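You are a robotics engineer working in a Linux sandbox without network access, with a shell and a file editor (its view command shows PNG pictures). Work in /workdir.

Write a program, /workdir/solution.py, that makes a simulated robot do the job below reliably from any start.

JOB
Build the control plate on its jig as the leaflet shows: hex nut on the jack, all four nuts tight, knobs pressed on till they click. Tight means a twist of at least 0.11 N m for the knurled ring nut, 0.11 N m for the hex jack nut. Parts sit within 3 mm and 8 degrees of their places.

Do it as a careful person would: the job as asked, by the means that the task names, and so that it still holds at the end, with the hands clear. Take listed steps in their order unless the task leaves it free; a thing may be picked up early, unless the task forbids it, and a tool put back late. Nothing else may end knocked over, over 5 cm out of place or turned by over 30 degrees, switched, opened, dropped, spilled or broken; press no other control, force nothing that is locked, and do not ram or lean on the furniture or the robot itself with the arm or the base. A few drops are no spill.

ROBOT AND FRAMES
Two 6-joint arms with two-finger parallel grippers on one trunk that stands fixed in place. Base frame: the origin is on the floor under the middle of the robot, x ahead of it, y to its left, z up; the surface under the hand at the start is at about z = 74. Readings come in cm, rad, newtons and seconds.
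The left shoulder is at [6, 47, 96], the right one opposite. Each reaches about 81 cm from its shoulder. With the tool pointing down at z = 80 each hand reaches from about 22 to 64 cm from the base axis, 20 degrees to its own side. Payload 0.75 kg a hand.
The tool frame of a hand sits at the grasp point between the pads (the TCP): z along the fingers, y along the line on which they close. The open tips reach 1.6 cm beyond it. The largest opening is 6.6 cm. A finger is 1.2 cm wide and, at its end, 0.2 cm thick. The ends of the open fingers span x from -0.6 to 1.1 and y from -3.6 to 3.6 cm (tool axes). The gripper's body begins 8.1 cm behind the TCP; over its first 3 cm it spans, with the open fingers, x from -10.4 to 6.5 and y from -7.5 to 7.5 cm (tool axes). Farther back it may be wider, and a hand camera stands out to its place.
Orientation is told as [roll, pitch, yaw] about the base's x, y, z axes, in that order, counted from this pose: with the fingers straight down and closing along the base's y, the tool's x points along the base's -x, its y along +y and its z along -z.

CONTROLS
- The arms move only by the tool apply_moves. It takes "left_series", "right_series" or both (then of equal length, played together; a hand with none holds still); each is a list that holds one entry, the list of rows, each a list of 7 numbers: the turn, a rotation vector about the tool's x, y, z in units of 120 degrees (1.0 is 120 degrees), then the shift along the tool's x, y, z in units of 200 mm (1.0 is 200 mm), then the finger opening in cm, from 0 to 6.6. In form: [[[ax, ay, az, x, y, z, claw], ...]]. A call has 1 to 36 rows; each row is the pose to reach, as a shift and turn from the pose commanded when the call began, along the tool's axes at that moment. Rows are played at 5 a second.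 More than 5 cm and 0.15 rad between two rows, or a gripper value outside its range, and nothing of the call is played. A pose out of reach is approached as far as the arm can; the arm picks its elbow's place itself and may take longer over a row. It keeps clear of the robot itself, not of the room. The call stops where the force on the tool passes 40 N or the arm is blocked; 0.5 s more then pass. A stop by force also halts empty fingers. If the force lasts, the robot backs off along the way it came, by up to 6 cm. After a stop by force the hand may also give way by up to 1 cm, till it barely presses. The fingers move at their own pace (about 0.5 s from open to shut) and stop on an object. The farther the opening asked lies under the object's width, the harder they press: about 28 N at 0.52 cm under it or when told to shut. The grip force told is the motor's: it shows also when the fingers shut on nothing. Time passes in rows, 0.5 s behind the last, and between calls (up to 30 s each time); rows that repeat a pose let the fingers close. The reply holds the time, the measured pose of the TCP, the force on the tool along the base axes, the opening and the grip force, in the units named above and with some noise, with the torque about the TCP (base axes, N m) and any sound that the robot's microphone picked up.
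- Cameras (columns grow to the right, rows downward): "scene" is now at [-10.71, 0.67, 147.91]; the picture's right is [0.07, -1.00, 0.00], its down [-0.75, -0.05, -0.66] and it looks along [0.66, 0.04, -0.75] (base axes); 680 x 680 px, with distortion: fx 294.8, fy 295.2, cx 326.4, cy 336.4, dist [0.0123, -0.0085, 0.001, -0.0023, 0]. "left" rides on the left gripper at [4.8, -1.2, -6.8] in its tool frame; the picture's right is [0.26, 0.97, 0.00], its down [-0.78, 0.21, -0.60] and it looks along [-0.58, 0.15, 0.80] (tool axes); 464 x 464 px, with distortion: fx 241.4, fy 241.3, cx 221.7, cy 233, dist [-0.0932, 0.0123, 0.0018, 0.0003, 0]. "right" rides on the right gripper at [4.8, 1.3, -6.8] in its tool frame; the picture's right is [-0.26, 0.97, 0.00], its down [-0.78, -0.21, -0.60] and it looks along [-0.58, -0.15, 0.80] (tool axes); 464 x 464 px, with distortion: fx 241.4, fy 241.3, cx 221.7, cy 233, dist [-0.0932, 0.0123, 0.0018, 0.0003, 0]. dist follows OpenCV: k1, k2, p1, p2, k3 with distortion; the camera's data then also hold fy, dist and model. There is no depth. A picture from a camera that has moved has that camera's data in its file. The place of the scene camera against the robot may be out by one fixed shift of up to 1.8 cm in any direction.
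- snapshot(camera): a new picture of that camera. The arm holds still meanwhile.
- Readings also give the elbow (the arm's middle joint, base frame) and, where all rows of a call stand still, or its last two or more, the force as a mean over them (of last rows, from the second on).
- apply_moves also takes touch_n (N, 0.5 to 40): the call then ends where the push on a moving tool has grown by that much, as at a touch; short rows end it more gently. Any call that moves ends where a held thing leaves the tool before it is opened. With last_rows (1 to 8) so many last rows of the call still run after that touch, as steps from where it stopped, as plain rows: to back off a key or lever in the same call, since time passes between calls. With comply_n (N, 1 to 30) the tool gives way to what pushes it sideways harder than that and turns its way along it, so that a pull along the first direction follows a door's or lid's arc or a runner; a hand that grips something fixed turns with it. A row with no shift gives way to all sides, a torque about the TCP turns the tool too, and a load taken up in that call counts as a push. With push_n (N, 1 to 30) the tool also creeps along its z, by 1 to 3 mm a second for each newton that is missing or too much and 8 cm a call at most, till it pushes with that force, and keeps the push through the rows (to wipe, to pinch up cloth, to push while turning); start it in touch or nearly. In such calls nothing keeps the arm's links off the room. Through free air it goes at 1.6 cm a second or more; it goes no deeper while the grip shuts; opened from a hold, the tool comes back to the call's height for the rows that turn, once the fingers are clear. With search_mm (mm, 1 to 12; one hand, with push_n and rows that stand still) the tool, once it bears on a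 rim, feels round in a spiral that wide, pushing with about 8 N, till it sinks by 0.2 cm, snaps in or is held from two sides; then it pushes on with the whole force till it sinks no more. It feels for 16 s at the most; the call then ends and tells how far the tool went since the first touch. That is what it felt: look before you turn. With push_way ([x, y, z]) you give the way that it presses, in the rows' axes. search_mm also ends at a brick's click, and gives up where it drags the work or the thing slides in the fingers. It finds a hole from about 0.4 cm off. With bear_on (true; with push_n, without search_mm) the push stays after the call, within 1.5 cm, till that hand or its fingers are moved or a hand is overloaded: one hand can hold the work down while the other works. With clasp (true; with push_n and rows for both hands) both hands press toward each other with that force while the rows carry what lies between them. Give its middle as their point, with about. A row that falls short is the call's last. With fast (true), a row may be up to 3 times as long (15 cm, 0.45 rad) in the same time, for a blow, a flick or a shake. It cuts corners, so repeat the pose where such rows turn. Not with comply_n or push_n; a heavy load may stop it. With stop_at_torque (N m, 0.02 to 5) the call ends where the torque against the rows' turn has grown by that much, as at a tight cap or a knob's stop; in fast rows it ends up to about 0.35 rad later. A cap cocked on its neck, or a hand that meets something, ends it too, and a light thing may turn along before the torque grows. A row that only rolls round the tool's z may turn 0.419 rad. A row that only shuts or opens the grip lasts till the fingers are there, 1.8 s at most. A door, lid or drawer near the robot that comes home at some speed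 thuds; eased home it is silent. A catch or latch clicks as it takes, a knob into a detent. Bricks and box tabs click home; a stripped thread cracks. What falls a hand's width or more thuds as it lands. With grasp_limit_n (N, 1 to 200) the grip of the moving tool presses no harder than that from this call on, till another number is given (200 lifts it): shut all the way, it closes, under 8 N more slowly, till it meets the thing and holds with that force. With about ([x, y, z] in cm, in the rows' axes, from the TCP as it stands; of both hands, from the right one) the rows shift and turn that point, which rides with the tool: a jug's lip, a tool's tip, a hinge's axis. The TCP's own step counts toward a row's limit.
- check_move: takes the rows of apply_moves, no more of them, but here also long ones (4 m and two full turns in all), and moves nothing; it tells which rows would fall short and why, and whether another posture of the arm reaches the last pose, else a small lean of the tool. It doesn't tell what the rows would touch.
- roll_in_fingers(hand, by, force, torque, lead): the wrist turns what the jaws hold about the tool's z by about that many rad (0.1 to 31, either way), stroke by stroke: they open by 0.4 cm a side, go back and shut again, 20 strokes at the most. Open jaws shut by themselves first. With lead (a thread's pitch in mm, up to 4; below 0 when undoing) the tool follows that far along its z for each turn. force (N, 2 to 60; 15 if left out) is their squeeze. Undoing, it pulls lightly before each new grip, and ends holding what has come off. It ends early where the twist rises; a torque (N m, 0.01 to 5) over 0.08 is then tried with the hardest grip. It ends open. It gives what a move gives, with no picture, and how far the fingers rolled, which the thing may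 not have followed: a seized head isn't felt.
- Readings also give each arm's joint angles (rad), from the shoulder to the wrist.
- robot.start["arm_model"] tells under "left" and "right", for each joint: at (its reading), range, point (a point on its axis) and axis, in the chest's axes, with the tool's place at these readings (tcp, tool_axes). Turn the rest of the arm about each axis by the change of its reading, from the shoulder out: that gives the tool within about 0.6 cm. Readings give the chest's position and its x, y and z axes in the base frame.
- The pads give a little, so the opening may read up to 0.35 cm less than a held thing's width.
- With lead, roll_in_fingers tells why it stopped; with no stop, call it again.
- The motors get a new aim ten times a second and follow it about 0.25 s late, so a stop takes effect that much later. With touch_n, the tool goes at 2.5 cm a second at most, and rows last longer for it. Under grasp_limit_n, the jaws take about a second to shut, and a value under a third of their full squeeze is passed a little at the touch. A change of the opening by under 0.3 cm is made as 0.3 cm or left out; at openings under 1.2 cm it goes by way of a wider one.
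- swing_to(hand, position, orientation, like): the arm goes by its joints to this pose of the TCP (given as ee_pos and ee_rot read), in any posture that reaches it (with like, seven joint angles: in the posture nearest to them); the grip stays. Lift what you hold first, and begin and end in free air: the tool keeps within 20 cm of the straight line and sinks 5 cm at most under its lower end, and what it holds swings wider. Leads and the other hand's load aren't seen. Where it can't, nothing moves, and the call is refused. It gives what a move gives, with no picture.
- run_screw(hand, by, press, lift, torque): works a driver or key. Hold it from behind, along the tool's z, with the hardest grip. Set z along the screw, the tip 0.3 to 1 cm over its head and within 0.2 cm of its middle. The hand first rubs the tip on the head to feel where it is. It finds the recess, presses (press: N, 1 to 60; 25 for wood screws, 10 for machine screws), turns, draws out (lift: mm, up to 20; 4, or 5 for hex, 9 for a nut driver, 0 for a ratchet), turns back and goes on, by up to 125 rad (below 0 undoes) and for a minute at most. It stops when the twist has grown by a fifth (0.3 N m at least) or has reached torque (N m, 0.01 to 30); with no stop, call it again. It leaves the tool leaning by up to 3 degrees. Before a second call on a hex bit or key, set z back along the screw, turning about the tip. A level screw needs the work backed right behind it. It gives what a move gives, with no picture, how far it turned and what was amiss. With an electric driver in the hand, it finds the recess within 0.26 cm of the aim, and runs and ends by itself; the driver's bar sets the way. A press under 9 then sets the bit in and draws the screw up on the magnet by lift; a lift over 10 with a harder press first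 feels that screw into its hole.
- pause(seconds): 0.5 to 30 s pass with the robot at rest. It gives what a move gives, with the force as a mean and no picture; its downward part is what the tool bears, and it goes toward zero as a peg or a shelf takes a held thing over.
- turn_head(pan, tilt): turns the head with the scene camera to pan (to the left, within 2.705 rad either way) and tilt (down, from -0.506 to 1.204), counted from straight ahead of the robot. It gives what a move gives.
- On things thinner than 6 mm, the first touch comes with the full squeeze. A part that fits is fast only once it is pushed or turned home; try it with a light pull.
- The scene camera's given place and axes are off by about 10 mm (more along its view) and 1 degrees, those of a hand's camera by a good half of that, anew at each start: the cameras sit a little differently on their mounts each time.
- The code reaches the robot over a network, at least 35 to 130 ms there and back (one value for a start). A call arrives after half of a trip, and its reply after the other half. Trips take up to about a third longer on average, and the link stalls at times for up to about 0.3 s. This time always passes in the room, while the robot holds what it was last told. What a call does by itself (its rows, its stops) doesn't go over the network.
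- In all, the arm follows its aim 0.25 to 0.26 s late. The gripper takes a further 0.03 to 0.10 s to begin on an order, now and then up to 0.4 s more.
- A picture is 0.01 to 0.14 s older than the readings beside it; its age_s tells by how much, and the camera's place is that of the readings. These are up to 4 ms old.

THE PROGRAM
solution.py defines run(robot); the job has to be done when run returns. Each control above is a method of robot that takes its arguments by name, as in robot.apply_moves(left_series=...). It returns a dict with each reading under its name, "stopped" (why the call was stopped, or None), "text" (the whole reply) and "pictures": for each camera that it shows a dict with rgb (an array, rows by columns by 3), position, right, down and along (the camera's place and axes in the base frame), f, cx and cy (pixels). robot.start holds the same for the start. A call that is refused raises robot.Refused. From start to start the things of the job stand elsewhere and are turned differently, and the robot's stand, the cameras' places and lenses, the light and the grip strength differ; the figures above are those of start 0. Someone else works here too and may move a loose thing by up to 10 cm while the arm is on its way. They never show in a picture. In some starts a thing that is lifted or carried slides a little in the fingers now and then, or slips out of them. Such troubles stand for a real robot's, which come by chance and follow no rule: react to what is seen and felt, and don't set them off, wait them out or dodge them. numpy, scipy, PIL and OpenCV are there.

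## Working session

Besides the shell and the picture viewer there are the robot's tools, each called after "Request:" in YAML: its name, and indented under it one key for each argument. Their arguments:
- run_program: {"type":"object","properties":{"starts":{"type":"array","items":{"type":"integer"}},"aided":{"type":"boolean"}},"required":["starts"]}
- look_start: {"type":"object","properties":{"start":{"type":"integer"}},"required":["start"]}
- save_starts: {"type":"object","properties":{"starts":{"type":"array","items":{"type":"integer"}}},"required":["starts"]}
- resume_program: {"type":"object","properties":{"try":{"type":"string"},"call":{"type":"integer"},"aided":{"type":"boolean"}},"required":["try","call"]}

Start 0 reads:
time_s: 0.0
left_ee_pos: [32.36, 14.3, 102.4]
left_ee_rot: [0.011, 0.009, 0.0]
left_force: [-0.2, 0.0, 0.3]
left_moment: [0.01, 0.0, 0.02]
left_width: 6.59
left_grasp_force: 0.0
left_joint angles: [0.892, 0.22, 0.0, 1.405, 0.002, 1.531, 0.89]
left_elbow: [13.7, 37.39, 123.99]
right_ee_pos: [33.92, -10.09, 102.31]
right_ee_rot: [-0.01, 0.007, 0.003]
right_force: [1.2, 0.5, 0.4]
right_moment: [-0.03, 0.01, 0.03]
right_width: 6.59
right_grasp_force: 0.0
right_joint angles: [0.923, 0.375, 0.0, 1.176, 0.0, 1.604, 0.92]
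right_elbow: [16.0, -33.79, 121.71]
chest position: [-0.02, -0.01, 96.0]
chest axes: [[1.0, 0.0004, 0.0], [-0.0004, 1.0, 0.0], [0.0, 0.0, 1.0]]
head pan, tilt: [0.066, 0.848]
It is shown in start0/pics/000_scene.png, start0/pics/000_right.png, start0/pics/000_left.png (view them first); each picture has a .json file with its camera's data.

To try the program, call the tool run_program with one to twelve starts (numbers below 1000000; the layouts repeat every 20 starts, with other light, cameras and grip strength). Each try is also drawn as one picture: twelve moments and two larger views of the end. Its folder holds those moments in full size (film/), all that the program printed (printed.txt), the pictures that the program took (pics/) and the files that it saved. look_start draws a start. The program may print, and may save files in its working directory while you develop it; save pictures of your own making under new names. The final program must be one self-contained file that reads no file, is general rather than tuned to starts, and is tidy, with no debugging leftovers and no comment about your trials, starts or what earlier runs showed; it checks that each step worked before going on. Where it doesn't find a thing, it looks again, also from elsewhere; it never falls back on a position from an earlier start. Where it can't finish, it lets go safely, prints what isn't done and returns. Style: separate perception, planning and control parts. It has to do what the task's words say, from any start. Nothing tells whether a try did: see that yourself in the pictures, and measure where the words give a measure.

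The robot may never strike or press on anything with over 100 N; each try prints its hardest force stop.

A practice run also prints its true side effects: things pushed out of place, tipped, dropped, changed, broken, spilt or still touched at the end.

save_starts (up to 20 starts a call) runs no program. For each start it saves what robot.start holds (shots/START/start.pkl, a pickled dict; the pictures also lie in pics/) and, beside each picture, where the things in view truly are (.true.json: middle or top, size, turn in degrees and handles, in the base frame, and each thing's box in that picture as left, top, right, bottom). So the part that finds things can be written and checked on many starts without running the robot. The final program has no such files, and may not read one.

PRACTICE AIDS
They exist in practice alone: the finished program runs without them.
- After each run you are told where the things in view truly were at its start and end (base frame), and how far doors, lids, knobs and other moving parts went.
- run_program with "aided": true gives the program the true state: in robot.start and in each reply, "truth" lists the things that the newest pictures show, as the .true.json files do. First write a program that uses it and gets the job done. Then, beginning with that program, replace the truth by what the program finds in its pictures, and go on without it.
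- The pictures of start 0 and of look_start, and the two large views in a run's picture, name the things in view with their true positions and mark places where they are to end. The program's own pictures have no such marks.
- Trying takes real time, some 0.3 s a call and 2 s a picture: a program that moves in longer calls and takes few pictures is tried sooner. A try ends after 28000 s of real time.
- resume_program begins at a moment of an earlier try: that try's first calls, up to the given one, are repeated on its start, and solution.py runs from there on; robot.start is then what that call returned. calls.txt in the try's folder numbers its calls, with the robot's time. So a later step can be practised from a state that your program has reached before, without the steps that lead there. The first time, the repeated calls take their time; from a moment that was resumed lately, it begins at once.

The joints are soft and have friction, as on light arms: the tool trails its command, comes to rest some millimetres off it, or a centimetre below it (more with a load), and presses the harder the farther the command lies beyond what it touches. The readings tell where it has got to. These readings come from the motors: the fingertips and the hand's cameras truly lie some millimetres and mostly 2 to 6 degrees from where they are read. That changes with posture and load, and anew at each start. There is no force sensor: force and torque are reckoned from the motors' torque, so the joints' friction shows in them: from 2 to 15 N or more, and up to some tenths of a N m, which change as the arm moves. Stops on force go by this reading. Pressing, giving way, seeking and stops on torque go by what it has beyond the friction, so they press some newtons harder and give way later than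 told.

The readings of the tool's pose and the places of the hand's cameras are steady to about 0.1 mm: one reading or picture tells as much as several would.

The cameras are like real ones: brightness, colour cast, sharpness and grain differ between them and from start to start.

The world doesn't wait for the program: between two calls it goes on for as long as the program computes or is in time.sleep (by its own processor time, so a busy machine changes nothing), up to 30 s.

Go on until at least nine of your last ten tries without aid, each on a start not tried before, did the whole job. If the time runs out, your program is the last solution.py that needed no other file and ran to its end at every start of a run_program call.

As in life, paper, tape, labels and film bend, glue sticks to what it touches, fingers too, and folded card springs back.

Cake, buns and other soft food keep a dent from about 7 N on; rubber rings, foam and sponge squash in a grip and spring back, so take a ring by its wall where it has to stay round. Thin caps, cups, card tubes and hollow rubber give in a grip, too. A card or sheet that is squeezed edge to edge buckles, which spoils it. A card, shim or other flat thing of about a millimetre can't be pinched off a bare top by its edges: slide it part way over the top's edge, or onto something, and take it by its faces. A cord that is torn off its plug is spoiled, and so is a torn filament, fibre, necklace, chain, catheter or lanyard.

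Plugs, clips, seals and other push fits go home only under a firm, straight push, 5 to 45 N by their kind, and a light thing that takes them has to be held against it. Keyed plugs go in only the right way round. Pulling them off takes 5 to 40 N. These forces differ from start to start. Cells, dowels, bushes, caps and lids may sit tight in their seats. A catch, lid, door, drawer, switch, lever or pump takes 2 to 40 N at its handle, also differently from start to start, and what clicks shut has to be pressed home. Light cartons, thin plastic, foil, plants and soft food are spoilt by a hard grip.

```bash
cd /workdir; ls -laR . | head -50; cat start0/pics/*.json; nproc; free -g; python3 -c "import cv2, scipy, numpy; print(cv2.__version__, scipy.__version__, numpy.__version__)"
```

```text
.:
total 16
drwxr-xr-x  4 agent agent 4096 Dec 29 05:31 .
drwxr-xr-x 22 root  root  4096 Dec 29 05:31 ..
drwxr-xr-x  2 agent agent 4096 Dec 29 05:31 pics
drwxr-xr-x  3 agent agent 4096 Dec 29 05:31 start0

./pics:
total 8
drwxr-xr-x 2 agent agent 4096 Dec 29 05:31 .
drwxr-xr-x 4 agent agent 4096 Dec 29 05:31 ..

./start0:
total 12
drwxr-xr-x 3 agent agent 4096 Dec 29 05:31 .
drwxr-xr-x 4 agent agent 4096 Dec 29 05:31 ..
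drwxr-xr-x 2 agent agent 4096 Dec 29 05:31 pics

./start0/pics:
total 1192
drwxr-xr-x 2 agent agent   4096 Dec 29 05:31 .
drwxr-xr-x 3 agent agent   4096 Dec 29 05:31 ..
-rw-r--r-- 1 agent agent    270 Jan  1  1970 000_left.json
-rw-r--r-- 1 agent agent 355433 Jan  1  1970 000_left.png
-rw-r--r-- 1 agent agent    275 Jan  1  1970 000_right.json
-rw-r--r-- 1 agent agent 342541 Jan  1  1970 000_right.png
-rw-r--r-- 1 agent agent    274 Jan  1  1970 000_scene.json
-rw-r--r-- 1 agent agent 495950 Jan  1  1970 000_scene.png
{"position": [27.67, 12.95, 109.26], "right": [-0.255, 0.9668, 0.0119], "down": [0.7812, 0.1987, 0.5919], "along": [0.57, 0.1602, -0.806], "f": 241.4, "cx": 221.7, "cy": 233.0, "fy": 241.3, "dist": [-0.0932, 0.0123, 0.0018, 0.0003, 0], "model": "radial", "age_s": 0.026}{"position": [29.24, -8.89, 109.13], "right": [0.2542, 0.9671, -0.0116], "down": [0.7804, -0.198, 0.5931], "along": [0.5713, -0.1598, -0.8051], "f": 241.4, "cx": 221.7, "cy": 233.0, "fy": 241.3, "dist": [-0.0932, 0.0123, 0.0018, 0.0003, 0], "model": "radial", "age_s": 0.024}{"position": [-10.71, 0.67, 147.91], "right": [0.0673, -0.9977, 0.0], "down": [-0.7486, -0.0505, -0.6611], "along": [0.6596, 0.0445, -0.7503], "f": 294.8, "cx": 326.4, "cy": 336.4, "fy": 295.2, "dist": [0.0123, -0.0085, 0.001, -0.0023, 0], "model": "radial", "age_s": 0.036}2
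               total        used        free      shared  buff/cache   available
Mem:               3           0           3           0           0           3
Swap:              0           0           0
4.12.0 1.16.1 2.3.5
```

View /workdir/start0/pics/000_scene.png

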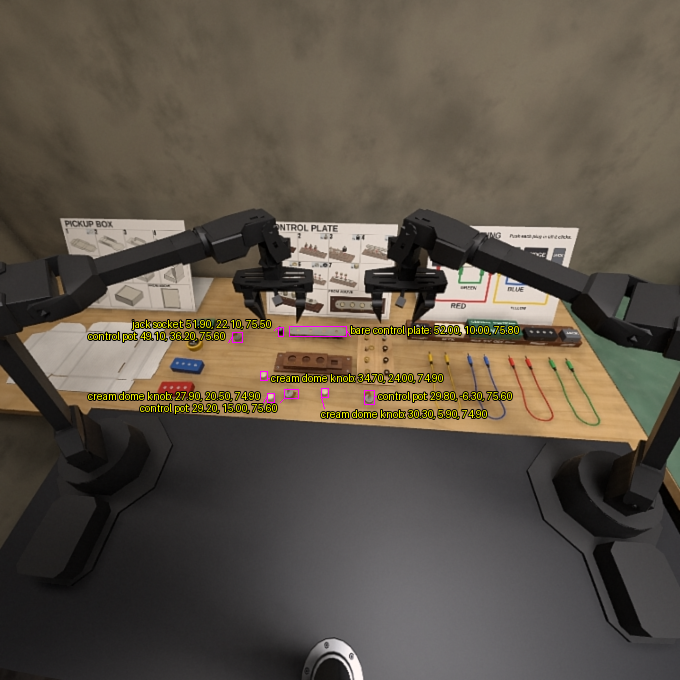

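View /workdir/start0/pics/000_right.png

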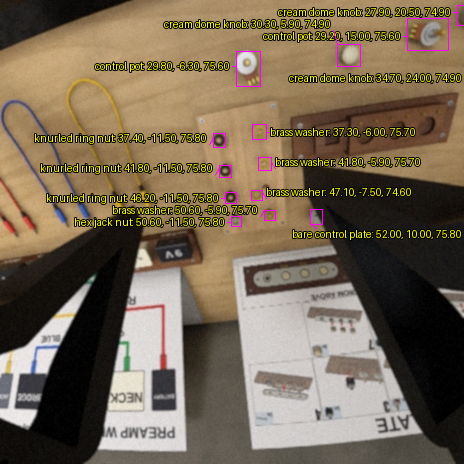

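View /workdir/start0/pics/000_left.png

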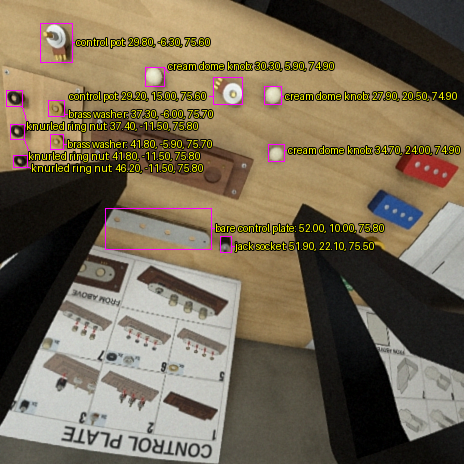

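Request:
save_starts:
  starts: [0,1,2,3,4,5,6,7,8,9,10,11,12,13,14,15,16,17,18,19]

```text
shots/0: start.pkl, pics/000_scene.true.json, pics/000_right.true.json, pics/000_left.true.json
shots/1: start.pkl, pics/000_scene.true.json, pics/000_right.true.json, pics/000_left.true.json
shots/2: start.pkl, pics/000_scene.true.json, pics/000_right.true.json, pics/000_left.true.json
shots/3: start.pkl, pics/000_scene.true.json, pics/000_right.true.json, pics/000_left.true.json
shots/4: start.pkl, pics/000_scene.true.json, pics/000_right.true.json, pics/000_left.true.json
shots/5: start.pkl, pics/000_scene.true.json, pics/000_right.true.json, pics/000_left.true.json
shots/6: start.pkl, pics/000_scene.true.json, pics/000_right.true.json, pics/000_left.true.json
shots/7: start.pkl, pics/000_scene.true.json, pics/000_right.true.json, pics/000_left.true.json
shots/8: start.pkl, pics/000_scene.true.json, pics/000_right.true.json, pics/000_left.true.json
shots/9: start.pkl, pics/000_scene.true.json, pics/000_right.true.json, pics/000_left.true.json
shots/10: start.pkl, pics/000_scene.true.json, pics/000_right.true.json, pics/000_left.true.json
shots/11: start.pkl, pics/000_scene.true.json, pics/000_right.true.json, pics/000_left.true.json
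shots/12: start.pkl, pics/000_scene.true.json, pics/000_right.true.json, pics/000_left.true.json
shots/13: start.pkl, pics/000_scene.true.json, pics/000_right.true.json, pics/000_left.true.json
shots/14: start.pkl, pics/000_scene.true.json, pics/000_right.true.json, pics/000_left.true.json
shots/15: start.pkl, pics/000_scene.true.json, pics/000_right.true.json, pics/000_left.true.json
shots/16: start.pkl, pics/000_scene.true.json, pics/000_right.true.json, pics/000_left.true.json
shots/17: start.pkl, pics/000_scene.true.json, pics/000_right.true.json, pics/000_left.true.json
shots/18: start.pkl, pics/000_scene.true.json, pics/000_right.true.json, pics/000_left.true.json
shots/19: start.pkl, pics/000_scene.true.json, pics/000_right.true.json, pics/000_left.true.json
```

```bash
cd /workdir; ls shots/0 shots/0/pics; cat shots/0/pics/000_scene.true.json; echo; cat shots/0/pics/000_right.true.json; echo; cat shots/0/pics/000_left.true.json; python3 -c "
import pickle
d=pickle.load(open('shots/0/start.pkl','rb'))
for k,v in d.items():
    if k=='pictures':
        for c,p in v.items(): print(c,{a:(b if a!='rgb' else b.shape) for a,b in p.items()})
    else: print(k,':',v)
"; pip list 2>/dev/null
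```

```text
shots/0:
pics
start.pkl

shots/0/pics:
000_left.json
000_left.png
000_left.true.json
000_right.json
000_right.png
000_right.true.json
000_scene.json
000_scene.png
000_scene.true.json
{"time_s": 0.0, "things": [{"name": "control pot", "centre": [29.2, 15.0, 75.6], "size": [2.4, 3.7, 3.2], "yaw": -15.0, "tilt": 0, "foot_top_z": [74.0, 77.2], "box": [284, 389, 298, 398]}, {"name": "control pot", "centre": [29.8, -6.3, 75.6], "size": [2.4, 3.7, 3.2], "yaw": 106.0, "tilt": 0, "foot_top_z": [74.0, 77.2], "box": [364, 390, 374, 404]}, {"name": "control pot", "centre": [49.1, 36.2, 75.6], "size": [2.4, 3.7, 3.2], "yaw": 136.0, "tilt": 0, "foot_top_z": [74.0, 77.2], "box": [232, 332, 242, 342]}, {"name": "jack socket", "centre": [51.9, 22.1, 75.5], "size": [1.9, 1.6, 3.1], "yaw": 4.0, "tilt": 0, "foot_top_z": [74.0, 77.1], "box": [278, 327, 283, 336]}, {"name": "bare control plate", "centre": [52.0, 10.0, 75.8], "size": [18.8, 3.6, 0.2], "yaw": -90.0, "tilt": 0, "foot_top_z": [75.7, 75.9], "box": [289, 326, 346, 336]}, {"name": "brass washer", "centre": [37.3, -6.0, 75.7], "size": [1.8, 1.8, 0.2], "yaw": 95.0, "tilt": 0, "foot_top_z": [75.6, 75.8]}, {"name": "brass washer", "centre": [41.8, -5.9, 75.7], "size": [1.8, 1.8, 0.2], "yaw": 90.0, "tilt": 0, "foot_top_z": [75.6, 75.8]}, {"name": "brass washer", "centre": [47.1, -7.5, 74.6], "size": [1.8, 1.8, 0.2], "yaw": 99.0, "tilt": 0, "foot_top_z": [74.5, 74.7]}, {"name": "brass washer", "centre": [50.6, -5.9, 75.7], "size": [1.8, 1.8, 0.2], "yaw": 90.0, "tilt": 0, "foot_top_z": [75.6, 75.8]}, {"name": "knurled ring nut", "centre": [37.4, -11.5, 75.8], "size": [1.7, 1.7, 0.4], "yaw": 90.0, "tilt": 0, "foot_top_z": [75.6, 76.0]}, {"name": "knurled ring nut", "centre": [41.8, -11.5, 75.8], "size": [1.7, 1.7, 0.4], "yaw":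 90.0, "tilt": 0, "foot_top_z": [75.6, 76.0]}, {"name": "knurled ring nut", "centre": [46.2, -11.5, 75.8], "size": [1.7, 1.7, 0.4], "yaw": 90.0, "tilt": 0, "foot_top_z": [75.6, 76.0]}, {"name": "hex jack nut", "centre": [50.6, -11.5, 75.8], "size": [1.5, 1.7, 0.4], "yaw": 90.0, "tilt": 0, "foot_top_z": [75.6, 76.0]}, {"name": "cream dome knob", "centre": [27.9, 20.5, 74.9], "size": [2.0, 2.0, 1.8], "yaw": 30.0, "tilt": 0, "foot_top_z": [74.0, 75.8], "box": [267, 393, 274, 402]}, {"name": "cream dome knob", "centre": [34.7, 24.0, 74.9], "size": [2.0, 2.0, 1.8], "yaw": 161.0, "tilt": 0, "foot_top_z": [74.0, 75.8], "box": [260, 371, 267, 380]}, {"name": "cream dome knob", "centre": [30.3, 5.9, 74.9], "size": [2.0, 2.0, 1.8], "yaw": 87.0, "tilt": 0, "foot_top_z": [74.0, 75.8], "box": [321, 388, 328, 397]}]}
{"time_s": 0.0, "things": [{"name": "control pot", "centre": [29.2, 15.0, 75.6], "size": [2.4, 3.7, 3.2], "yaw": -15.0, "tilt": 0, "foot_top_z": [74.0, 77.2], "box": [407, 18, 448, 50]}, {"name": "control pot", "centre": [29.8, -6.3, 75.6], "size": [2.4, 3.7, 3.2], "yaw": 106.0, "tilt": 0, "foot_top_z": [74.0, 77.2], "box": [236, 51, 260, 86]}, {"name": "control pot", "centre": [49.1, 36.2, 75.6], "size": [2.4, 3.7, 3.2], "yaw": 136.0, "tilt": 0, "foot_top_z": [74.0, 77.2]}, {"name": "jack socket", "centre": [51.9, 22.1, 75.5], "size": [1.9, 1.6, 3.1], "yaw": 4.0, "tilt": 0, "foot_top_z": [74.0, 77.1]}, {"name": "bare control plate", "centre": [52.0, 10.0, 75.8], "size": [18.8, 3.6, 0.2], "yaw": -90.0, "tilt": 0, "foot_top_z": [75.7, 75.9], "box": [310, 209, 322, 224]}, {"name": "brass washer", "centre": [37.3, -6.0, 75.7], "size": [1.8, 1.8, 0.2], "yaw": 95.0, "tilt": 0, "foot_top_z": [75.6, 75.8], "box": [252, 124, 266, 139]}, {"name": "brass washer", "centre": [41.8, -5.9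, 75.7], "size": [1.8, 1.8, 0.2], "yaw": 90.0, "tilt": 0, "foot_top_z": [75.6, 75.8], "box": [258, 157, 271, 170]}, {"name": "brass washer", "centre": [47.1, -7.5, 74.6], "size": [1.8, 1.8, 0.2], "yaw": 99.0, "tilt": 0, "foot_top_z": [74.5, 74.7], "box": [251, 190, 262, 200]}, {"name": "brass washer", "centre": [50.6, -5.9, 75.7], "size": [1.8, 1.8, 0.2], "yaw": 90.0, "tilt": 0, "foot_top_z": [75.6, 75.8], "box": [264, 210, 275, 220]}, {"name": "knurled ring nut", "centre": [37.4, -11.5, 75.8], "size": [1.7, 1.7, 0.4], "yaw": 90.0, "tilt": 0, "foot_top_z": [75.6, 76.0], "box": [213, 133, 225, 147]}, {"name": "knurled ring nut", "centre": [41.8, -11.5, 75.8], "size": [1.7, 1.7, 0.4], "yaw": 90.0, "tilt": 0, "foot_top_z": [75.6, 76.0], "box": [219, 165, 231, 177]}, {"name": "knurled ring nut", "centre": [46.2, -11.5, 75.8], "size": [1.7, 1.7, 0.4], "yaw": 90.0, "tilt": 0, "foot_top_z": [75.6, 76.0], "box": [225, 192, 236, 203]}, {"name": "hex jack nut", "centre": [50.6, -11.5, 75.8], "size": [1.5, 1.7, 0.4], "yaw": 90.0, "tilt": 0, "foot_top_z": [75.6, 76.0], "box": [231, 216, 241, 226]}, {"name": "cream dome knob", "centre": [27.9, 20.5, 74.9], "size": [2.0, 2.0, 1.8], "yaw": 30.0, "tilt": 0, "foot_top_z": [74.0, 75.8], "box": [457, 5, 467, 25]}, {"name": "cream dome knob", "centre": [34.7, 24.0, 74.9], "size": [2.0, 2.0, 1.8], "yaw": 161.0, "tilt": 0, "foot_top_z": [74.0, 75.8], "box": [469, 71, 473, 83]}, {"name": "cream dome knob", "centre": [30.3, 5.9, 74.9], "size": [2.0, 2.0, 1.8], "yaw": 87.0, "tilt": 0, "foot_top_z": [74.0, 75.8], "box": [337, 44, 360, 66]}]}
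{"time_s": 0.0, "things": [{"name": "control pot", "centre": [29.2, 15.0, 75.6], "size": [2.4, 3.7, 3.2], "yaw": -15.0, "tilt": 0, "foot_top_z": [74.0, 77.2], "box": [213, 77, 242, 104]}, {"name": "control pot", "centre": [29.8, -6.3, 75.6], "size": [2.4, 3.7, 3.2], "yaw": 106.0, "tilt": 0, "foot_top_z": [74.0, 77.2], "box": [40, 23, 72, 62]}, {"name": "control pot", "centre": [49.1, 36.2, 75.6], "size": [2.4, 3.7, 3.2], "yaw": 136.0, "tilt": 0, "foot_top_z": [74.0, 77.2]}, {"name": "jack socket", "centre": [51.9, 22.1, 75.5], "size": [1.9, 1.6, 3.1], "yaw": 4.0, "tilt": 0, "foot_top_z": [74.0, 77.1], "box": [220, 236, 231, 252]}, {"name": "bare control plate", "centre": [52.0, 10.0, 75.8], "size": [18.8, 3.6, 0.2], "yaw": -90.0, "tilt": 0, "foot_top_z": [75.7, 75.9], "box": [105, 208, 211, 249]}, {"name": "brass washer", "centre": [37.3, -6.0, 75.7], "size": [1.8, 1.8, 0.2], "yaw": 95.0, "tilt": 0, "foot_top_z": [75.6, 75.8], "box": [48, 100, 64, 116]}, {"name": "brass washer", "centre": [41.8, -5.9, 75.7], "size": [1.8, 1.8, 0.2], "yaw": 90.0, "tilt": 0, "foot_top_z": [75.6, 75.8], "box": [50, 134, 63, 149]}, {"name": "brass washer", "centre": [47.1, -7.5, 74.6], "size": [1.8, 1.8, 0.2], "yaw": 99.0, "tilt": 0, "foot_top_z": [74.5, 74.7]}, {"name": "brass washer", "centre": [50.6, -5.9, 75.7], "size": [1.8, 1.8, 0.2], "yaw": 90.0, "tilt": 0, "foot_top_z": [75.6, 75.8]}, {"name": "knurled ring nut", "centre": [37.4, -11.5, 75.8], "size": [1.7, 1.7, 0.4], "yaw": 90.0, "tilt": 0, "foot_top_z": [75.6, 76.0], "box": [6, 90, 22, 106]}, {"name": "knurled ring nut", "centre": [41.8, -11.5, 75.8], "size": [1.7, 1.7, 0.4], "yaw": 90.0, "tilt": 0, "foot_top_z": [75.6, 76.0], "box": [10, 124, 24, 139]}, {"name": "knurled ring nut", "centre": [46.2, -11.5, 75.8], "size": [1.7, 1.7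, 0.4], "yaw": 90.0, "tilt": 0, "foot_top_z": [75.6, 76.0], "box": [13, 155, 27, 167]}, {"name": "hex jack nut", "centre": [50.6, -11.5, 75.8], "size": [1.5, 1.7, 0.4], "yaw": 90.0, "tilt": 0, "foot_top_z": [75.6, 76.0]}, {"name": "cream dome knob", "centre": [27.9, 20.5, 74.9], "size": [2.0, 2.0, 1.8], "yaw": 30.0, "tilt": 0, "foot_top_z": [74.0, 75.8], "box": [264, 86, 281, 104]}, {"name": "cream dome knob", "centre": [34.7, 24.0, 74.9], "size": [2.0, 2.0, 1.8], "yaw": 161.0, "tilt": 0, "foot_top_z": [74.0, 75.8], "box": [268, 144, 284, 161]}, {"name": "cream dome knob", "centre": [30.3, 5.9, 74.9], "size": [2.0, 2.0, 1.8], "yaw": 87.0, "tilt": 0, "foot_top_z": [74.0, 75.8], "box": [145, 67, 164, 86]}]}stopped : None
text : time_s: 0.0
left_ee_pos: [32.36, 14.3, 102.4]
left_ee_rot: [0.011, 0.009, 0.0]
left_force: [-0.2, 0.0, 0.3]
left_moment: [0.01, 0.0, 0.02]
left_width: 6.59
left_grasp_force: 0.0
left_joint angles: [0.892, 0.22, 0.0, 1.405, 0.002, 1.531, 0.89]
left_elbow: [13.7, 37.39, 123.99]
right_ee_pos: [33.92, -10.09, 102.31]
right_ee_rot: [-0.01, 0.007, 0.003]
right_force: [1.2, 0.5, 0.4]
right_moment: [-0.03, 0.01, 0.03]
right_width: 6.59
right_grasp_force: 0.0
right_joint angles: [0.923, 0.375, 0.0, 1.176, 0.0, 1.604, 0.92]
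right_elbow: [16.0, -33.79, 121.71]
chest position: [-0.02, -0.01, 96.0]
chest axes: [[1.0, 0.0004, 0.0], [-0.0004, 1.0, 0.0], [0.0, 0.0, 1.0]]
head pan, tilt: [0.066, 0.848]
time_s : 0.0
left_ee_pos : [32.36, 14.3, 102.4]
left_ee_rot : [0.011, 0.009, 0.0]
left_force : [-0.2, 0.0, 0.3]
left_moment : [0.01, 0.0, 0.02]
left_width : 6.59
left_grasp_force : 0.0
left_joint angles : [0.892, 0.22, 0.0, 1.405, 0.002, 1.531, 0.89]
left_elbow : [13.7, 37.39, 123.99]
right_ee_pos : [33.92, -10.09, 102.31]
right_ee_rot : [-0.01, 0.007, 0.003]
right_force : [1.2, 0.5, 0.4]
right_moment : [-0.03, 0.01, 0.03]
right_width : 6.59
right_grasp_force : 0.0
right_joint angles : [0.923, 0.375, 0.0, 1.176, 0.0, 1.604, 0.92]
right_elbow : [16.0, -33.79, 121.71]
chest position : [-0.02, -0.01, 96.0]
chest axes : [[1.0, 0.0004, 0.0], [-0.0004, 1.0, 0.0], [0.0, 0.0, 1.0]]
head pan, tilt : [0.066, 0.848]
scene {'position': array([-10.71,   0.67, 147.91]), 'right': array([ 0.0673, -0.9977,  0.    ]), 'down': array([-0.7486, -0.0505, -0.6611]), 'along': array([ 0.6596,  0.0445, -0.7503]), 'f': 294.8, 'cx': 326.4, 'cy': 336.4, 'fy': 295.2, 'dist': array([ 0.0123, -0.0085,  0.001 , -0.0023,  0.    ]), 'model': 'radial', 'age_s': 0.036, 'rgb': (680, 680, 3)}
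right {'position': array([ 29.24,  -8.89, 109.13]), 'right': array([ 0.2542,  0.9671, -0.0116]), 'down': array([ 0.7804, -0.198 ,  0.5931]), 'along': array([ 0.5713, -0.1598, -0.8051]), 'f': 241.4, 'cx': 221.7, 'cy': 233.0, 'fy': 241.3, 'dist': array([-0.0932,  0.0123,  0.0018,  0.0003,  0.    ]), 'model': 'radial', 'age_s': 0.024, 'rgb': (464, 464, 3)}
left {'position': array([ 27.67,  12.95, 109.26]), 'right': array([-0.255 ,  0.9668,  0.0119]), 'down': array([0.7812, 0.1987, 0.5919]), 'along': array([ 0.57  ,  0.1602, -0.806 ]), 'f': 241.4, 'cx': 221.7, 'cy': 233.0, 'fy': 241.3, 'dist': array([-0.0932,  0.0123,  0.0018,  0.0003,  0.    ]), 'model': 'radial', 'age_s': 0.026, 'rgb': (464, 464, 3)}
arm_model : {'left': {'at': [0.89151, 0.21904, 0.0, 1.40516, 0.00122, 1.531, 0.89029], 'range': [[-3.05433, 3.05433], [-1.81514, 1.22173], [0.0, 0.0], [0.03491, 3.10669], [-3.05433, 3.05433], [-1.8326, 2.19911], [-3.05433, 3.05433]], 'point': [[6.0, 47.0, -4.8], [6.0, 47.0, 0.0], [6.0, 47.0, 0.0], [13.75, 37.4, 27.99], [26.29, 21.87, 26.92], [32.57, 14.1, 26.39], [32.47, 14.2, 15.91]], 'axis': [[0.0, 0.0, -1.0], [0.7781, 0.6282, 0.0], [0.0, 0.0, 0.0], [0.7781, 0.6282, 0.0], [-0.6273, 0.7769, 0.0534], [0.778, 0.6282, -0.0013], [0.0096, -0.0098, 0.9999]], 'slides': [False, False, False, False, False, False, False], 'tcp': [32.38, 14.29, 6.41], 'tool_axes': [[-1.0, 0.0004, 0.0088], [0.0005, 1.0, 0.0098], [-0.0088, 0.0098, -0.9999]]}, 'right': {'at': [0.92293, 0.37542, 0.0, 1.17653, 0.00035, 1.60308, 0.91979], 'range': [[-3.05433, 3.05433], [-1.81514, 1.22173], [0.0, 0.0], [0.03491, 3.10669], [-3.05433, 3.05433], [-1.8326, 2.19911], [-3.05433, 3.05433]], 'point': [[6.0, -47.0, -4.81], [6.0, -47.0, 0.0], [6.0, -47.0, 0.0], [15.98, -33.81, 25.73], [28.05, -17.87, 26.1], [34.08, -9.9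, 26.29], [34.0, -10.01, 15.82]], 'axis': [[0.0, 0.0, 1.0], [-0.7974, 0.6035, 0.0], [0.0, 0.0, 0.0], [-0.7974, 0.6035, 0.0], [0.6034, 0.7972, 0.0189], [-0.7974, 0.6035, 0.0003], [-0.0084, -0.0105, -0.9999]], 'slides': [False, False, False, False, False, False, False], 'tcp': [33.92, -10.11, 6.32], 'tool_axes': [[-1.0, -0.0023, 0.0076], [-0.0024, 0.9999, -0.0105], [-0.0076, -0.0105, -0.9999]]}}
```

Request:
look_start:
  start: 1

```text
time_s: 0.0
left_ee_pos: [27.55, 9.19, 107.63]
left_ee_rot: [0.014, 0.007, 0.002]
left_force: [-0.1, 0.2, 0.3]
left_moment: [-0.04, 0.0, 0.0]
left_width: 6.6
left_grasp_force: 0.0
left_joint angles: [1.052, 0.286, 0.0, 1.134, 0.0, 1.737, 1.052]
left_elbow: [12.99, 34.71, 123.1]
right_ee_pos: [30.73, -17.7, 106.27]
right_ee_rot: [-0.007, 0.007, 0.004]
right_force: [-0.8, 0.6, -0.3]
right_moment: [0.02, 0.0, 0.01]
right_width: 6.6
right_grasp_force: 0.0
right_joint angles: [0.869, 0.087, 0.0, 1.456, 0.002, 1.611, 0.866]
right_elbow: [11.51, -40.5, 125.41]
chest position: [0.01, 0.0, 95.99]
chest axes: [[1.0, 0.0004, 0.0], [-0.0004, 1.0, 0.0], [0.0, 0.0, 1.0]]
head pan, tilt: [-0.059, 0.942]
pictures: runs/002_start1/pics/000_scene.png, runs/002_start1/pics/000_right.png, runs/002_start1/pics/000_left.png
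```

```bash
cd /workdir; mkdir -p dev v; cat > dev/mont.py <<'E'
import sys, cv2, numpy as np
def mont(ims, cols):
    h=max(i.shape[0] for i in ims); w=max(i.shape[1] for i in ims)
    rows=(len(ims)+cols-1)//cols
    o=np.zeros((rows*h,cols*w,3),np.uint8)
    for k,i in enumerate(ims):
        o[k//cols*h:k//cols*h+i.shape[0],k%cols*w:k%cols*w+i.shape[1]]=i
    return o
if __name__=='__main__':
    out=sys.argv[1]; cols=int(sys.argv[2]); sc=float(sys.argv[3])
    ims=[]
    for f in sys.argv[4:]:
        i=cv2.imread(f); i=cv2.resize(i,None,fx=sc,fy=sc,interpolation=cv2.INTER_CUBIC if sc>1 else cv2.INTER_AREA)
        cv2.putText(i,f.split('/')[-1][:-4],(4,14),0,0.5,(0,255,255),1)
        ims.append(i)
    cv2.imwrite(out,mont(ims,cols))
E
python3 - <<'E'
import sys; sys.path.insert(0,'dev')
from mont import mont
import cv2, pickle, json
ims=[]
for s in range(8):
    d=pickle.load(open(f'shots/{s}/start.pkl','rb'))
    im=d['pictures']['scene']['rgb'][:,:,::-1][170:470].copy()
    cv2.putText(im,str(s),(4,24),0,0.8,(0,255,255),2)
    ims.append(im)
cv2.imwrite('v/m.png',mont(ims,2))
for s in range(20):
    t=json.load(open(f'shots/{s}/pics/000_scene.true.json'))['things']
    print(s)
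    import itertools
    for n,g in itertools.groupby(t,key=lambda x:x['name']):
        g=list(g)
        print('   ',n,g[0]['size'],[(tuple(x['centre']),x['yaw'])+((x['tilt'],) if x['tilt'] else ()) for x in g])
E
```

```text
0
    control pot [2.4, 3.7, 3.2] [((29.2, 15.0, 75.6), -15.0), ((29.8, -6.3, 75.6), 106.0), ((49.1, 36.2, 75.6), 136.0)]
    jack socket [1.9, 1.6, 3.1] [((51.9, 22.1, 75.5), 4.0)]
    bare control plate [18.8, 3.6, 0.2] [((52.0, 10.0, 75.8), -90.0)]
    brass washer [1.8, 1.8, 0.2] [((37.3, -6.0, 75.7), 95.0), ((41.8, -5.9, 75.7), 90.0), ((47.1, -7.5, 74.6), 99.0), ((50.6, -5.9, 75.7), 90.0)]
    knurled ring nut [1.7, 1.7, 0.4] [((37.4, -11.5, 75.8), 90.0), ((41.8, -11.5, 75.8), 90.0), ((46.2, -11.5, 75.8), 90.0)]
    hex jack nut [1.5, 1.7, 0.4] [((50.6, -11.5, 75.8), 90.0)]
    cream dome knob [2.0, 2.0, 1.8] [((27.9, 20.5, 74.9), 30.0), ((34.7, 24.0, 74.9), 161.0), ((30.3, 5.9, 74.9), 87.0)]
1
    control pot [2.4, 3.7, 3.2] [((36.6, -0.8, 75.6), -94.0), ((34.7, -15.1, 75.6), 178.0), ((55.3, 8.6, 75.6), 27.0)]
    jack socket [1.9, 1.6, 3.1] [((34.1, 14.3, 75.5), 154.0)]
    bare control plate [18.8, 3.6, 0.2] [((57.0, -5.0, 75.8), -90.0)]
    brass washer [1.8, 1.8, 0.2] [((43.1, -22.4, 74.6), 85.0), ((46.8, -20.9, 75.7), 90.0), ((51.2, -20.9, 75.7), 90.0), ((56.0, -22.7, 74.6), 86.0)]
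    knurled ring nut [1.7, 1.7, 0.4] [((42.4, -26.5, 75.8), 90.0), ((46.8, -26.5, 75.8), 90.0), ((51.2, -26.5, 75.8), 90.0)]
    hex jack nut [1.5, 1.7, 0.4] [((55.6, -26.5, 75.8), 90.0)]
    cream dome knob [2.0, 2.0, 1.8] [((34.2, 21.0, 74.9), -122.0), ((62.2, -13.6, 74.9), -113.0), ((49.6, 13.0, 74.9), 116.0)]
2
    control pot [2.4, 3.7, 3.2] [((49.0, 22.1, 75.6), 107.0), ((39.0, 5.6, 75.6), -137.0), ((48.6, 15.2, 75.6), 93.0)]
    jack socket [1.9, 1.6, 3.1] [((42.3, 20.8, 75.5), -101.0)]
    bare control plate [18.8, 3.6, 0.2] [((62.0, -5.0, 75.8), -90.0)]
    brass washer [1.8, 1.8, 0.2] [((47.8, -22.1, 75.1), 89.0, 40), ((56.3, -22.6, 74.6), 78.0)]
    knurled ring nut [1.7, 1.7, 0.4] [((47.4, -26.5, 75.8), 90.0), ((51.8, -26.5, 75.8), 90.0), ((56.2, -26.5, 75.8), 90.0)]
    hex jack nut [1.5, 1.7, 0.4] [((60.6, -26.5, 75.8), 90.0)]
    cream dome knob [2.0, 2.0, 1.8] [((35.1, 12.0, 74.9), -56.0), ((60.6, 7.8, 74.9), -137.0), ((58.7, 17.0, 74.9), 167.0)]
    red pickup [8.9, 3.8, 2.1] [((38.5, 32.5, 75.0), -87.0)]
    blue pickup [8.9, 3.8, 2.1] [((46.5, 32.5, 75.0), -94.0)]
3
    control pot [2.4, 3.7, 3.2] [((58.0, 23.3, 75.6), 89.0), ((56.3, 12.9, 75.6), -98.0), ((45.8, 26.8, 75.6), 8.0)]
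    jack socket [1.9, 1.6, 3.1] [((52.1, -7.0, 75.5), 33.0)]
    bare control plate [18.8, 3.6, 0.2] [((57.0, 0.0, 75.8), -90.0)]
    brass washer [1.8, 1.8, 0.2] [((42.4, -15.9, 75.7), 90.0), ((47.0, -17.8, 74.6), 93.0), ((51.5, -18.1, 74.6), 96.0), ((55.6, -15.9, 75.7), 90.0)]
    knurled ring nut [1.7, 1.7, 0.4] [((42.4, -21.5, 75.8), 90.0), ((46.8, -21.5, 75.8), 90.0), ((51.2, -21.5, 75.8), 90.0)]
    hex jack nut [1.5, 1.7, 0.4] [((55.6, -21.5, 75.8), 90.0)]
    cream dome knob [2.0, 2.0, 1.8] [((59.6, 31.2, 74.9), -120.0), ((37.0, 13.0, 74.9), -109.0), ((51.8, 1.5, 74.9), -2.0)]
4
    control pot [2.4, 3.7, 3.2] [((37.5, -11.0, 75.6), 40.0), ((64.1, 12.8, 75.6), -87.0), ((50.7, 7.7, 75.6), -147.0)]
    jack socket [1.9, 1.6, 3.1] [((45.9, 6.2, 75.5), 2.0)]
    bare control plate [18.8, 3.6, 0.2] [((62.0, -10.0, 75.8), -90.0)]
    brass washer [1.8, 1.8, 0.2] [((47.4, -25.9, 75.7), 90.0), ((51.8, -25.9, 75.7), 90.0), ((56.2, -25.9, 75.7), 90.0), ((60.6, -25.9, 75.7), 90.0)]
    knurled ring nut [1.7, 1.7, 0.4] [((47.4, -31.5, 75.8), 90.0), ((51.8, -31.5, 75.8), 90.0), ((56.2, -31.5, 75.8), 90.0)]
    hex jack nut [1.5, 1.7, 0.4] [((60.6, -31.5, 75.8), 90.0)]
    cream dome knob [2.0, 2.0, 1.8] [((55.6, 10.5, 74.9), 35.0), ((52.6, 20.4, 74.9), -172.0), ((63.5, 8.9, 74.9), -92.0)]
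5
    control pot [2.4, 3.7, 3.2] [((43.0, 10.6, 75.6), -76.0), ((45.6, -11.7, 75.6), 96.0), ((48.0, 3.9, 75.6), -167.0)]
    jack socket [1.9, 1.6, 3.1] [((46.8, -16.7, 75.5), 35.0)]
    bare control plate [18.8, 3.6, 0.2] [((52.0, -10.0, 75.8), -90.0)]
    brass washer [1.8, 1.8, 0.2] [((37.4, -25.9, 75.7), 90.0), ((41.8, -25.9, 75.7), 90.0), ((46.2, -25.9, 75.7), 90.0), ((50.6, -25.9, 75.7), 90.0)]
    knurled ring nut [1.7, 1.7, 0.4] [((37.4, -31.5, 75.8), 90.0), ((41.8, -31.5, 75.8), 90.0), ((46.2, -31.5, 75.8), 90.0)]
    hex jack nut [1.5, 1.7, 0.4] [((50.6, -31.5, 75.8), 90.0)]
    cream dome knob [2.0, 2.0, 1.8] [((44.4, 18.9, 74.9), 32.0), ((32.0, -7.0, 74.9), 24.0), ((47.2, -5.8, 74.9), -28.0)]
6
    control pot [2.4, 3.7, 3.2] [((31.7, 24.4, 75.6), -170.0), ((33.5, 10.1, 75.6), -15.0), ((33.7, 33.5, 75.6), -82.0)]
    jack socket [1.9, 1.6, 3.1] [((28.9, 12.9, 75.5), 168.0)]
    bare control plate [18.8, 3.6, 0.2] [((57.0, 10.0, 75.8), -90.0)]
    brass washer [1.8, 1.8, 0.2] [((42.2, -7.8, 74.6), 91.0), ((47.6, -7.5, 74.6), 84.0), ((51.2, -5.9, 75.7), 90.0), ((55.6, -7.1, 75.2), 111.0, 43)]
    knurled ring nut [1.7, 1.7, 0.4] [((42.4, -11.5, 75.8), 90.0), ((46.8, -11.5, 75.8), 90.0), ((51.2, -11.5, 75.8), 90.0)]
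    hex jack nut [1.5, 1.7, 0.4] [((55.6, -11.5, 75.8), 90.0)]
    cream dome knob [2.0, 2.0, 1.8] [((51.4, 29.2, 74.9), 65.0), ((55.4, 41.3, 74.9), 134.0), ((36.8, 17.6, 74.9), -152.0)]
7
    control pot [2.4, 3.7, 3.2] [((46.6, 29.7, 75.6), 108.0), ((25.2, 3.7, 75.6), -125.0), ((34.4, 19.5, 75.6), -157.0)]
    jack socket [1.9, 1.6, 3.1] [((53.9, -6.4, 75.5), 50.0)]
    bare control plate [18.8, 3.6, 0.2] [((52.0, 5.0, 75.8), -90.0)]
    brass washer [1.8, 1.8, 0.2] [((37.1, -12.7, 74.6), 101.0), ((41.8, -10.9, 75.7), 90.0), ((46.3, -12.9, 74.6), 99.0), ((50.8, -12.8, 74.6), 86.0)]
    knurled ring nut [1.7, 1.7, 0.4] [((37.4, -16.5, 75.8), 90.0), ((41.8, -16.5, 75.8), 90.0), ((46.2, -16.5, 75.8), 90.0)]
    hex jack nut [1.5, 1.7, 0.4] [((50.6, -16.5, 75.8), 90.0)]
    cream dome knob [2.0, 2.0, 1.8] [((45.3, 20.6, 74.9), -91.0), ((45.0, -3.4, 74.9), -111.0), ((25.7, 31.2, 74.9), 62.0)]
8
    control pot [2.4, 3.7, 3.2] [((43.6, 20.6, 75.6), 143.0), ((52.9, 25.5, 75.6), 137.0), ((31.5, -0.1, 75.6), -11.0)]
    jack socket [1.9, 1.6, 3.1] [((52.2, -9.6, 75.5), -145.0)]
    bare control plate [18.8, 3.6, 0.2] [((57.0, 0.0, 75.8), -90.0)]
    brass washer [1.8, 1.8, 0.2] [((42.4, -15.9, 75.7), 90.0), ((46.8, -15.9, 75.7), 90.0), ((51.2, -15.9, 75.7), 90.0), ((54.9, -17.5, 74.6), 87.0)]
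    knurled ring nut [1.7, 1.7, 0.4] [((42.4, -21.5, 75.8), 90.0), ((46.8, -21.5, 75.8), 90.0), ((51.2, -21.5, 75.8), 90.0)]
    hex jack nut [1.5, 1.7, 0.4] [((55.6, -21.5, 75.8), 90.0)]
    cream dome knob [2.0, 2.0, 1.8] [((33.4, 10.0, 74.9), 61.0), ((36.3, 25.3, 74.9), 176.0), ((52.0, 14.4, 74.9), 95.0)]
9
    control pot [2.4, 3.7, 3.2] [((33.0, -4.5, 75.6), 22.0), ((29.9, 13.0, 75.6), -64.0), ((48.9, 35.2, 75.6), 138.0)]
    jack socket [1.9, 1.6, 3.1] [((62.0, 6.4, 75.5), -33.0)]
    bare control plate [18.8, 3.6, 0.2] [((57.0, 5.0, 75.8), -90.0)]
    brass washer [1.8, 1.8, 0.2] [((42.4, -10.9, 75.7), 90.0), ((47.4, -12.5, 74.6), 100.0), ((51.2, -10.9, 75.7), 90.0), ((55.5, -12.9, 74.6), 88.0)]
    knurled ring nut [1.7, 1.7, 0.4] [((42.4, -16.5, 75.8), 90.0), ((46.8, -16.5, 75.8), 90.0), ((51.2, -16.5, 75.8), 90.0)]
    hex jack nut [1.5, 1.7, 0.4] [((55.6, -16.5, 75.8), 90.0)]
    cream dome knob [2.0, 2.0, 1.8] [((37.2, 19.9, 74.9), 35.0), ((37.7, 3.3, 74.9), 139.0), ((53.1, 26.3, 74.9), 29.0)]
10
    control pot [2.4, 3.7, 3.2] [((32.8, -8.3, 75.6), 84.0), ((41.7, 28.1, 75.6), 20.0), ((31.3, 16.9, 75.6), -82.0)]
    jack socket [1.9, 1.6, 3.1] [((37.6, 9.4, 75.5), -31.0)]
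    bare control plate [18.8, 3.6, 0.2] [((57.0, 10.0, 75.8), -90.0)]
    brass washer [1.8, 1.8, 0.2] [((42.4, -6.0, 75.7), 91.0), ((46.8, -5.9, 75.7), 90.0), ((51.2, -5.9, 75.7), 90.0), ((55.9, -7.4, 74.6), 92.0)]
    knurled ring nut [1.7, 1.7, 0.4] [((42.4, -11.5, 75.8), 90.0), ((46.8, -11.5, 75.8), 90.0), ((51.2, -11.5, 75.8), 90.0)]
    hex jack nut [1.5, 1.7, 0.4] [((55.6, -11.5, 75.8), 90.0)]
    cream dome knob [2.0, 2.0, 1.8] [((51.0, 18.0, 74.9), -151.0), ((51.0, 25.5, 74.9), -108.0), ((54.3, 29.6, 74.9), -92.0)]
11
    control pot [2.4, 3.7, 3.2] [((31.0, 9.4, 75.6), 172.0), ((32.2, -7.0, 75.6), -114.0), ((26.3, -8.2, 75.6), -40.0)]
    jack socket [1.9, 1.6, 3.1] [((55.7, -23.7, 75.5), -148.0)]
    bare control plate [18.8, 3.6, 0.2] [((52.0, -10.0, 75.8), -90.0)]
    brass washer [1.8, 1.8, 0.2] [((37.4, -25.9, 75.7), 90.0), ((41.8, -25.9, 75.7), 90.0), ((46.2, -25.9, 75.7), 90.0), ((50.2, -27.3, 74.6), 81.0)]
    knurled ring nut [1.7, 1.7, 0.4] [((37.4, -31.5, 75.8), 90.0), ((41.8, -31.5, 75.8), 90.0), ((46.2, -31.5, 75.8), 90.0)]
    hex jack nut [1.5, 1.7, 0.4] [((50.6, -31.5, 75.8), 90.0)]
    cream dome knob [2.0, 2.0, 1.8] [((49.9, 12.4, 74.9), -112.0), ((25.2, 11.2, 74.9), 136.0), ((28.0, 15.8, 74.9), -97.0)]
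12
    control pot [2.4, 3.7, 3.2] [((30.5, -1.4, 75.6), 99.0), ((25.1, -7.3, 75.6), -85.0), ((51.4, 21.9, 75.6), -19.0)]
    jack socket [1.9, 1.6, 3.1] [((40.4, 19.0, 75.5), -23.0)]
    bare control plate [18.8, 3.6, 0.2] [((52.0, 0.0, 75.8), -90.0)]
    brass washer [1.8, 1.8, 0.2] [((37.4, -15.9, 75.7), 90.0), ((41.8, -15.9, 75.7), 90.0), ((46.1, -17.6, 74.6), 91.0), ((50.7, -18.2, 74.6), 89.0)]
    knurled ring nut [1.7, 1.7, 0.4] [((37.4, -21.5, 75.8), 90.0), ((41.8, -21.5, 75.8), 90.0), ((46.2, -21.5, 75.8), 90.0)]
    hex jack nut [1.5, 1.7, 0.4] [((50.6, -21.5, 75.8), 90.0)]
    cream dome knob [2.0, 2.0, 1.8] [((30.8, 23.7, 74.9), -116.0), ((44.6, 23.3, 74.9), -19.0), ((29.2, 6.2, 74.9), 116.0)]
13
    control pot [2.4, 3.7, 3.2] [((28.1, -5.9, 75.6), -86.0), ((45.5, 36.0, 75.6), 156.0), ((34.0, 21.1, 75.6), 9.0)]
    jack socket [1.9, 1.6, 3.1] [((27.1, 5.6, 75.5), 153.0)]
    bare control plate [18.8, 3.6, 0.2] [((52.0, 5.0, 75.8), -90.0)]
    brass washer [1.8, 1.8, 0.2] [((36.9, -12.3, 74.6), 102.0), ((42.1, -12.6, 74.6), 95.0), ((46.2, -10.9, 75.7), 90.0), ((50.6, -10.9, 75.7), 90.0)]
    knurled ring nut [1.7, 1.7, 0.4] [((37.4, -16.5, 75.8), 90.0), ((41.8, -16.5, 75.8), 90.0), ((46.2, -16.5, 75.8), 90.0)]
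    hex jack nut [1.5, 1.7, 0.4] [((50.6, -16.5, 75.8), 90.0)]
    cream dome knob [2.0, 2.0, 1.8] [((46.0, 4.9, 74.9), 9.0), ((26.6, 20.3, 74.9), -54.0), ((32.8, 7.9, 74.9), 123.0)]
14
    control pot [2.4, 3.7, 3.2] [((32.0, -5.5, 75.6), -46.0), ((56.5, 30.3, 75.6), -57.0), ((29.7, 6.2, 75.6), -56.0)]
    jack socket [1.9, 1.6, 3.1] [((43.9, 21.9, 75.5), -105.0)]
    bare control plate [18.8, 3.6, 0.2] [((52.0, 0.0, 75.8), -90.0)]
    brass washer [1.8, 1.8, 0.2] [((37.4, -15.9, 75.7), 90.0), ((41.7, -17.8, 74.6), 88.0), ((46.2, -17.8, 74.6), 83.0), ((50.9, -17.4, 74.6), 87.0)]
    knurled ring nut [1.7, 1.7, 0.4] [((37.4, -21.5, 75.8), 90.0), ((41.8, -21.5, 75.8), 90.0), ((46.2, -21.5, 75.8), 90.0)]
    hex jack nut [1.5, 1.7, 0.4] [((50.6, -21.5, 75.8), 90.0)]
    cream dome knob [2.0, 2.0, 1.8] [((57.0, 15.5, 74.9), 176.0), ((35.3, 16.9, 74.9), -46.0), ((42.7, 27.4, 74.9), -59.0)]
15
    control pot [2.4, 3.7, 3.2] [((32.2, 4.2, 75.6), -60.0), ((28.6, -13.4, 75.6), -144.0), ((34.3, -6.5, 75.6), 109.0)]
    jack socket [1.9, 1.6, 3.1] [((34.2, 20.1, 75.5), 22.0)]
    bare control plate [18.8, 3.6, 0.2] [((52.0, -10.0, 75.8), -90.0)]
    brass washer [1.8, 1.8, 0.2] [((37.4, -25.9, 75.7), 90.0), ((41.8, -25.9, 75.7), 90.0), ((46.2, -25.9, 75.7), 90.0), ((50.6, -25.9, 75.7), 90.0)]
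    knurled ring nut [1.7, 1.7, 0.4] [((37.4, -31.5, 75.8), 90.0), ((41.8, -31.5, 75.8), 90.0), ((46.2, -31.5, 75.8), 90.0)]
    hex jack nut [1.5, 1.7, 0.4] [((50.6, -31.5, 75.8), 90.0)]
    cream dome knob [2.0, 2.0, 1.8] [((31.4, -0.3, 74.9), -91.0), ((39.6, 9.7, 74.9), -68.0), ((25.0, 5.8, 74.9), -26.0)]
16
    control pot [2.4, 3.7, 3.2] [((26.1, 22.3, 75.6), -94.0), ((43.9, 34.8, 75.6), -139.0), ((45.1, 8.6, 75.6), -148.0)]
    jack socket [1.9, 1.6, 3.1] [((56.7, 13.8, 75.5), -21.0)]
    bare control plate [18.8, 3.6, 0.2] [((52.0, 10.0, 75.8), -90.0)]
    brass washer [1.8, 1.8, 0.2] [((37.1, -7.5, 74.6), 94.0), ((41.3, -7.4, 74.6), 92.0), ((46.9, -7.4, 74.6), 96.0), ((50.8, -7.5, 74.6), 79.0)]
    knurled ring nut [1.7, 1.7, 0.4] [((37.4, -11.5, 75.8), 90.0), ((41.8, -11.5, 75.8), 90.0), ((46.2, -11.5, 75.8), 90.0)]
    hex jack nut [1.5, 1.7, 0.4] [((50.6, -11.5, 75.8), 90.0)]
    cream dome knob [2.0, 2.0, 1.8] [((34.9, 37.1, 74.9), -14.0), ((33.8, 24.5, 74.9), 76.0), ((41.3, 25.5, 74.9), 44.0)]
17
    control pot [2.4, 3.7, 3.2] [((33.7, 2.0, 75.6), -141.0), ((41.4, 21.6, 75.6), -124.0), ((31.1, 14.1, 75.6), -123.0)]
    jack socket [1.9, 1.6, 3.1] [((36.5, 26.1, 75.5), -166.0)]
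    bare control plate [18.8, 3.6, 0.2] [((57.0, 5.0, 75.8), -90.0)]
    brass washer [1.8, 1.8, 0.2] [((42.4, -10.9, 75.7), 90.0), ((46.8, -10.9, 75.7), 90.0), ((51.4, -12.6, 74.6), 88.0), ((56.0, -12.1, 75.1), 90.0, 40)]
    knurled ring nut [1.7, 1.7, 0.4] [((42.4, -16.5, 75.8), 90.0), ((46.8, -16.5, 75.8), 90.0), ((51.2, -16.5, 75.8), 90.0)]
    hex jack nut [1.5, 1.7, 0.4] [((55.6, -16.5, 75.8), 90.0)]
    cream dome knob [2.0, 2.0, 1.8] [((34.0, 20.2, 74.9), -149.0), ((43.4, 26.4, 74.9), 97.0), ((53.3, 29.5, 74.9), -11.0)]
18
    control pot [2.4, 3.7, 3.2] [((30.8, -2.8, 75.6), -137.0), ((40.4, 17.2, 75.6), 124.0), ((38.4, -14.0, 75.6), -174.0)]
    jack socket [1.9, 1.6, 3.1] [((51.0, 7.5, 75.5), -96.0)]
    bare control plate [18.8, 3.6, 0.2] [((57.0, -5.0, 75.8), -90.0)]
    brass washer [1.8, 1.8, 0.2] [((43.2, -22.3, 74.6), 100.0), ((46.8, -20.9, 75.7), 90.0), ((51.1, -21.0, 75.7), 91.0), ((56.1, -22.3, 74.6), 88.0)]
    knurled ring nut [1.7, 1.7, 0.4] [((42.4, -26.5, 75.8), 90.0), ((46.8, -26.5, 75.8), 90.0), ((51.2, -26.5, 75.8), 90.0)]
    hex jack nut [1.5, 1.7, 0.4] [((55.6, -26.5, 75.8), 90.0)]
    cream dome knob [2.0, 2.0, 1.8] [((53.7, 14.3, 74.9), -83.0), ((44.7, 11.5, 74.9), 137.0), ((34.6, 15.3, 74.9), -42.0)]
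19
    control pot [2.4, 3.7, 3.2] [((51.9, 21.1, 75.6), 178.0), ((30.3, -2.8, 75.6), -129.0), ((38.1, 18.7, 75.6), 25.0)]
    jack socket [1.9, 1.6, 3.1] [((43.5, 13.3, 75.5), 163.0)]
    bare control plate [18.8, 3.6, 0.2] [((57.0, -5.0, 75.8), -90.0)]
    brass washer [1.8, 1.8, 0.2] [((42.6, -22.6, 74.6), 75.0), ((46.8, -20.9, 75.7), 90.0), ((51.2, -20.9, 75.7), 90.0), ((55.3, -22.6, 74.6), 103.0)]
    knurled ring nut [1.7, 1.7, 0.4] [((42.4, -26.5, 75.8), 90.0), ((46.8, -26.5, 75.8), 90.0), ((51.2, -26.5, 75.8), 90.0)]
    hex jack nut [1.5, 1.7, 0.4] [((55.6, -26.5, 75.8), 90.0)]
    cream dome knob [2.0, 2.0, 1.8] [((50.0, 12.8, 74.9), 111.0), ((28.9, 7.8, 74.9), -40.0), ((52.3, -9.9, 74.9), -17.0)]
```

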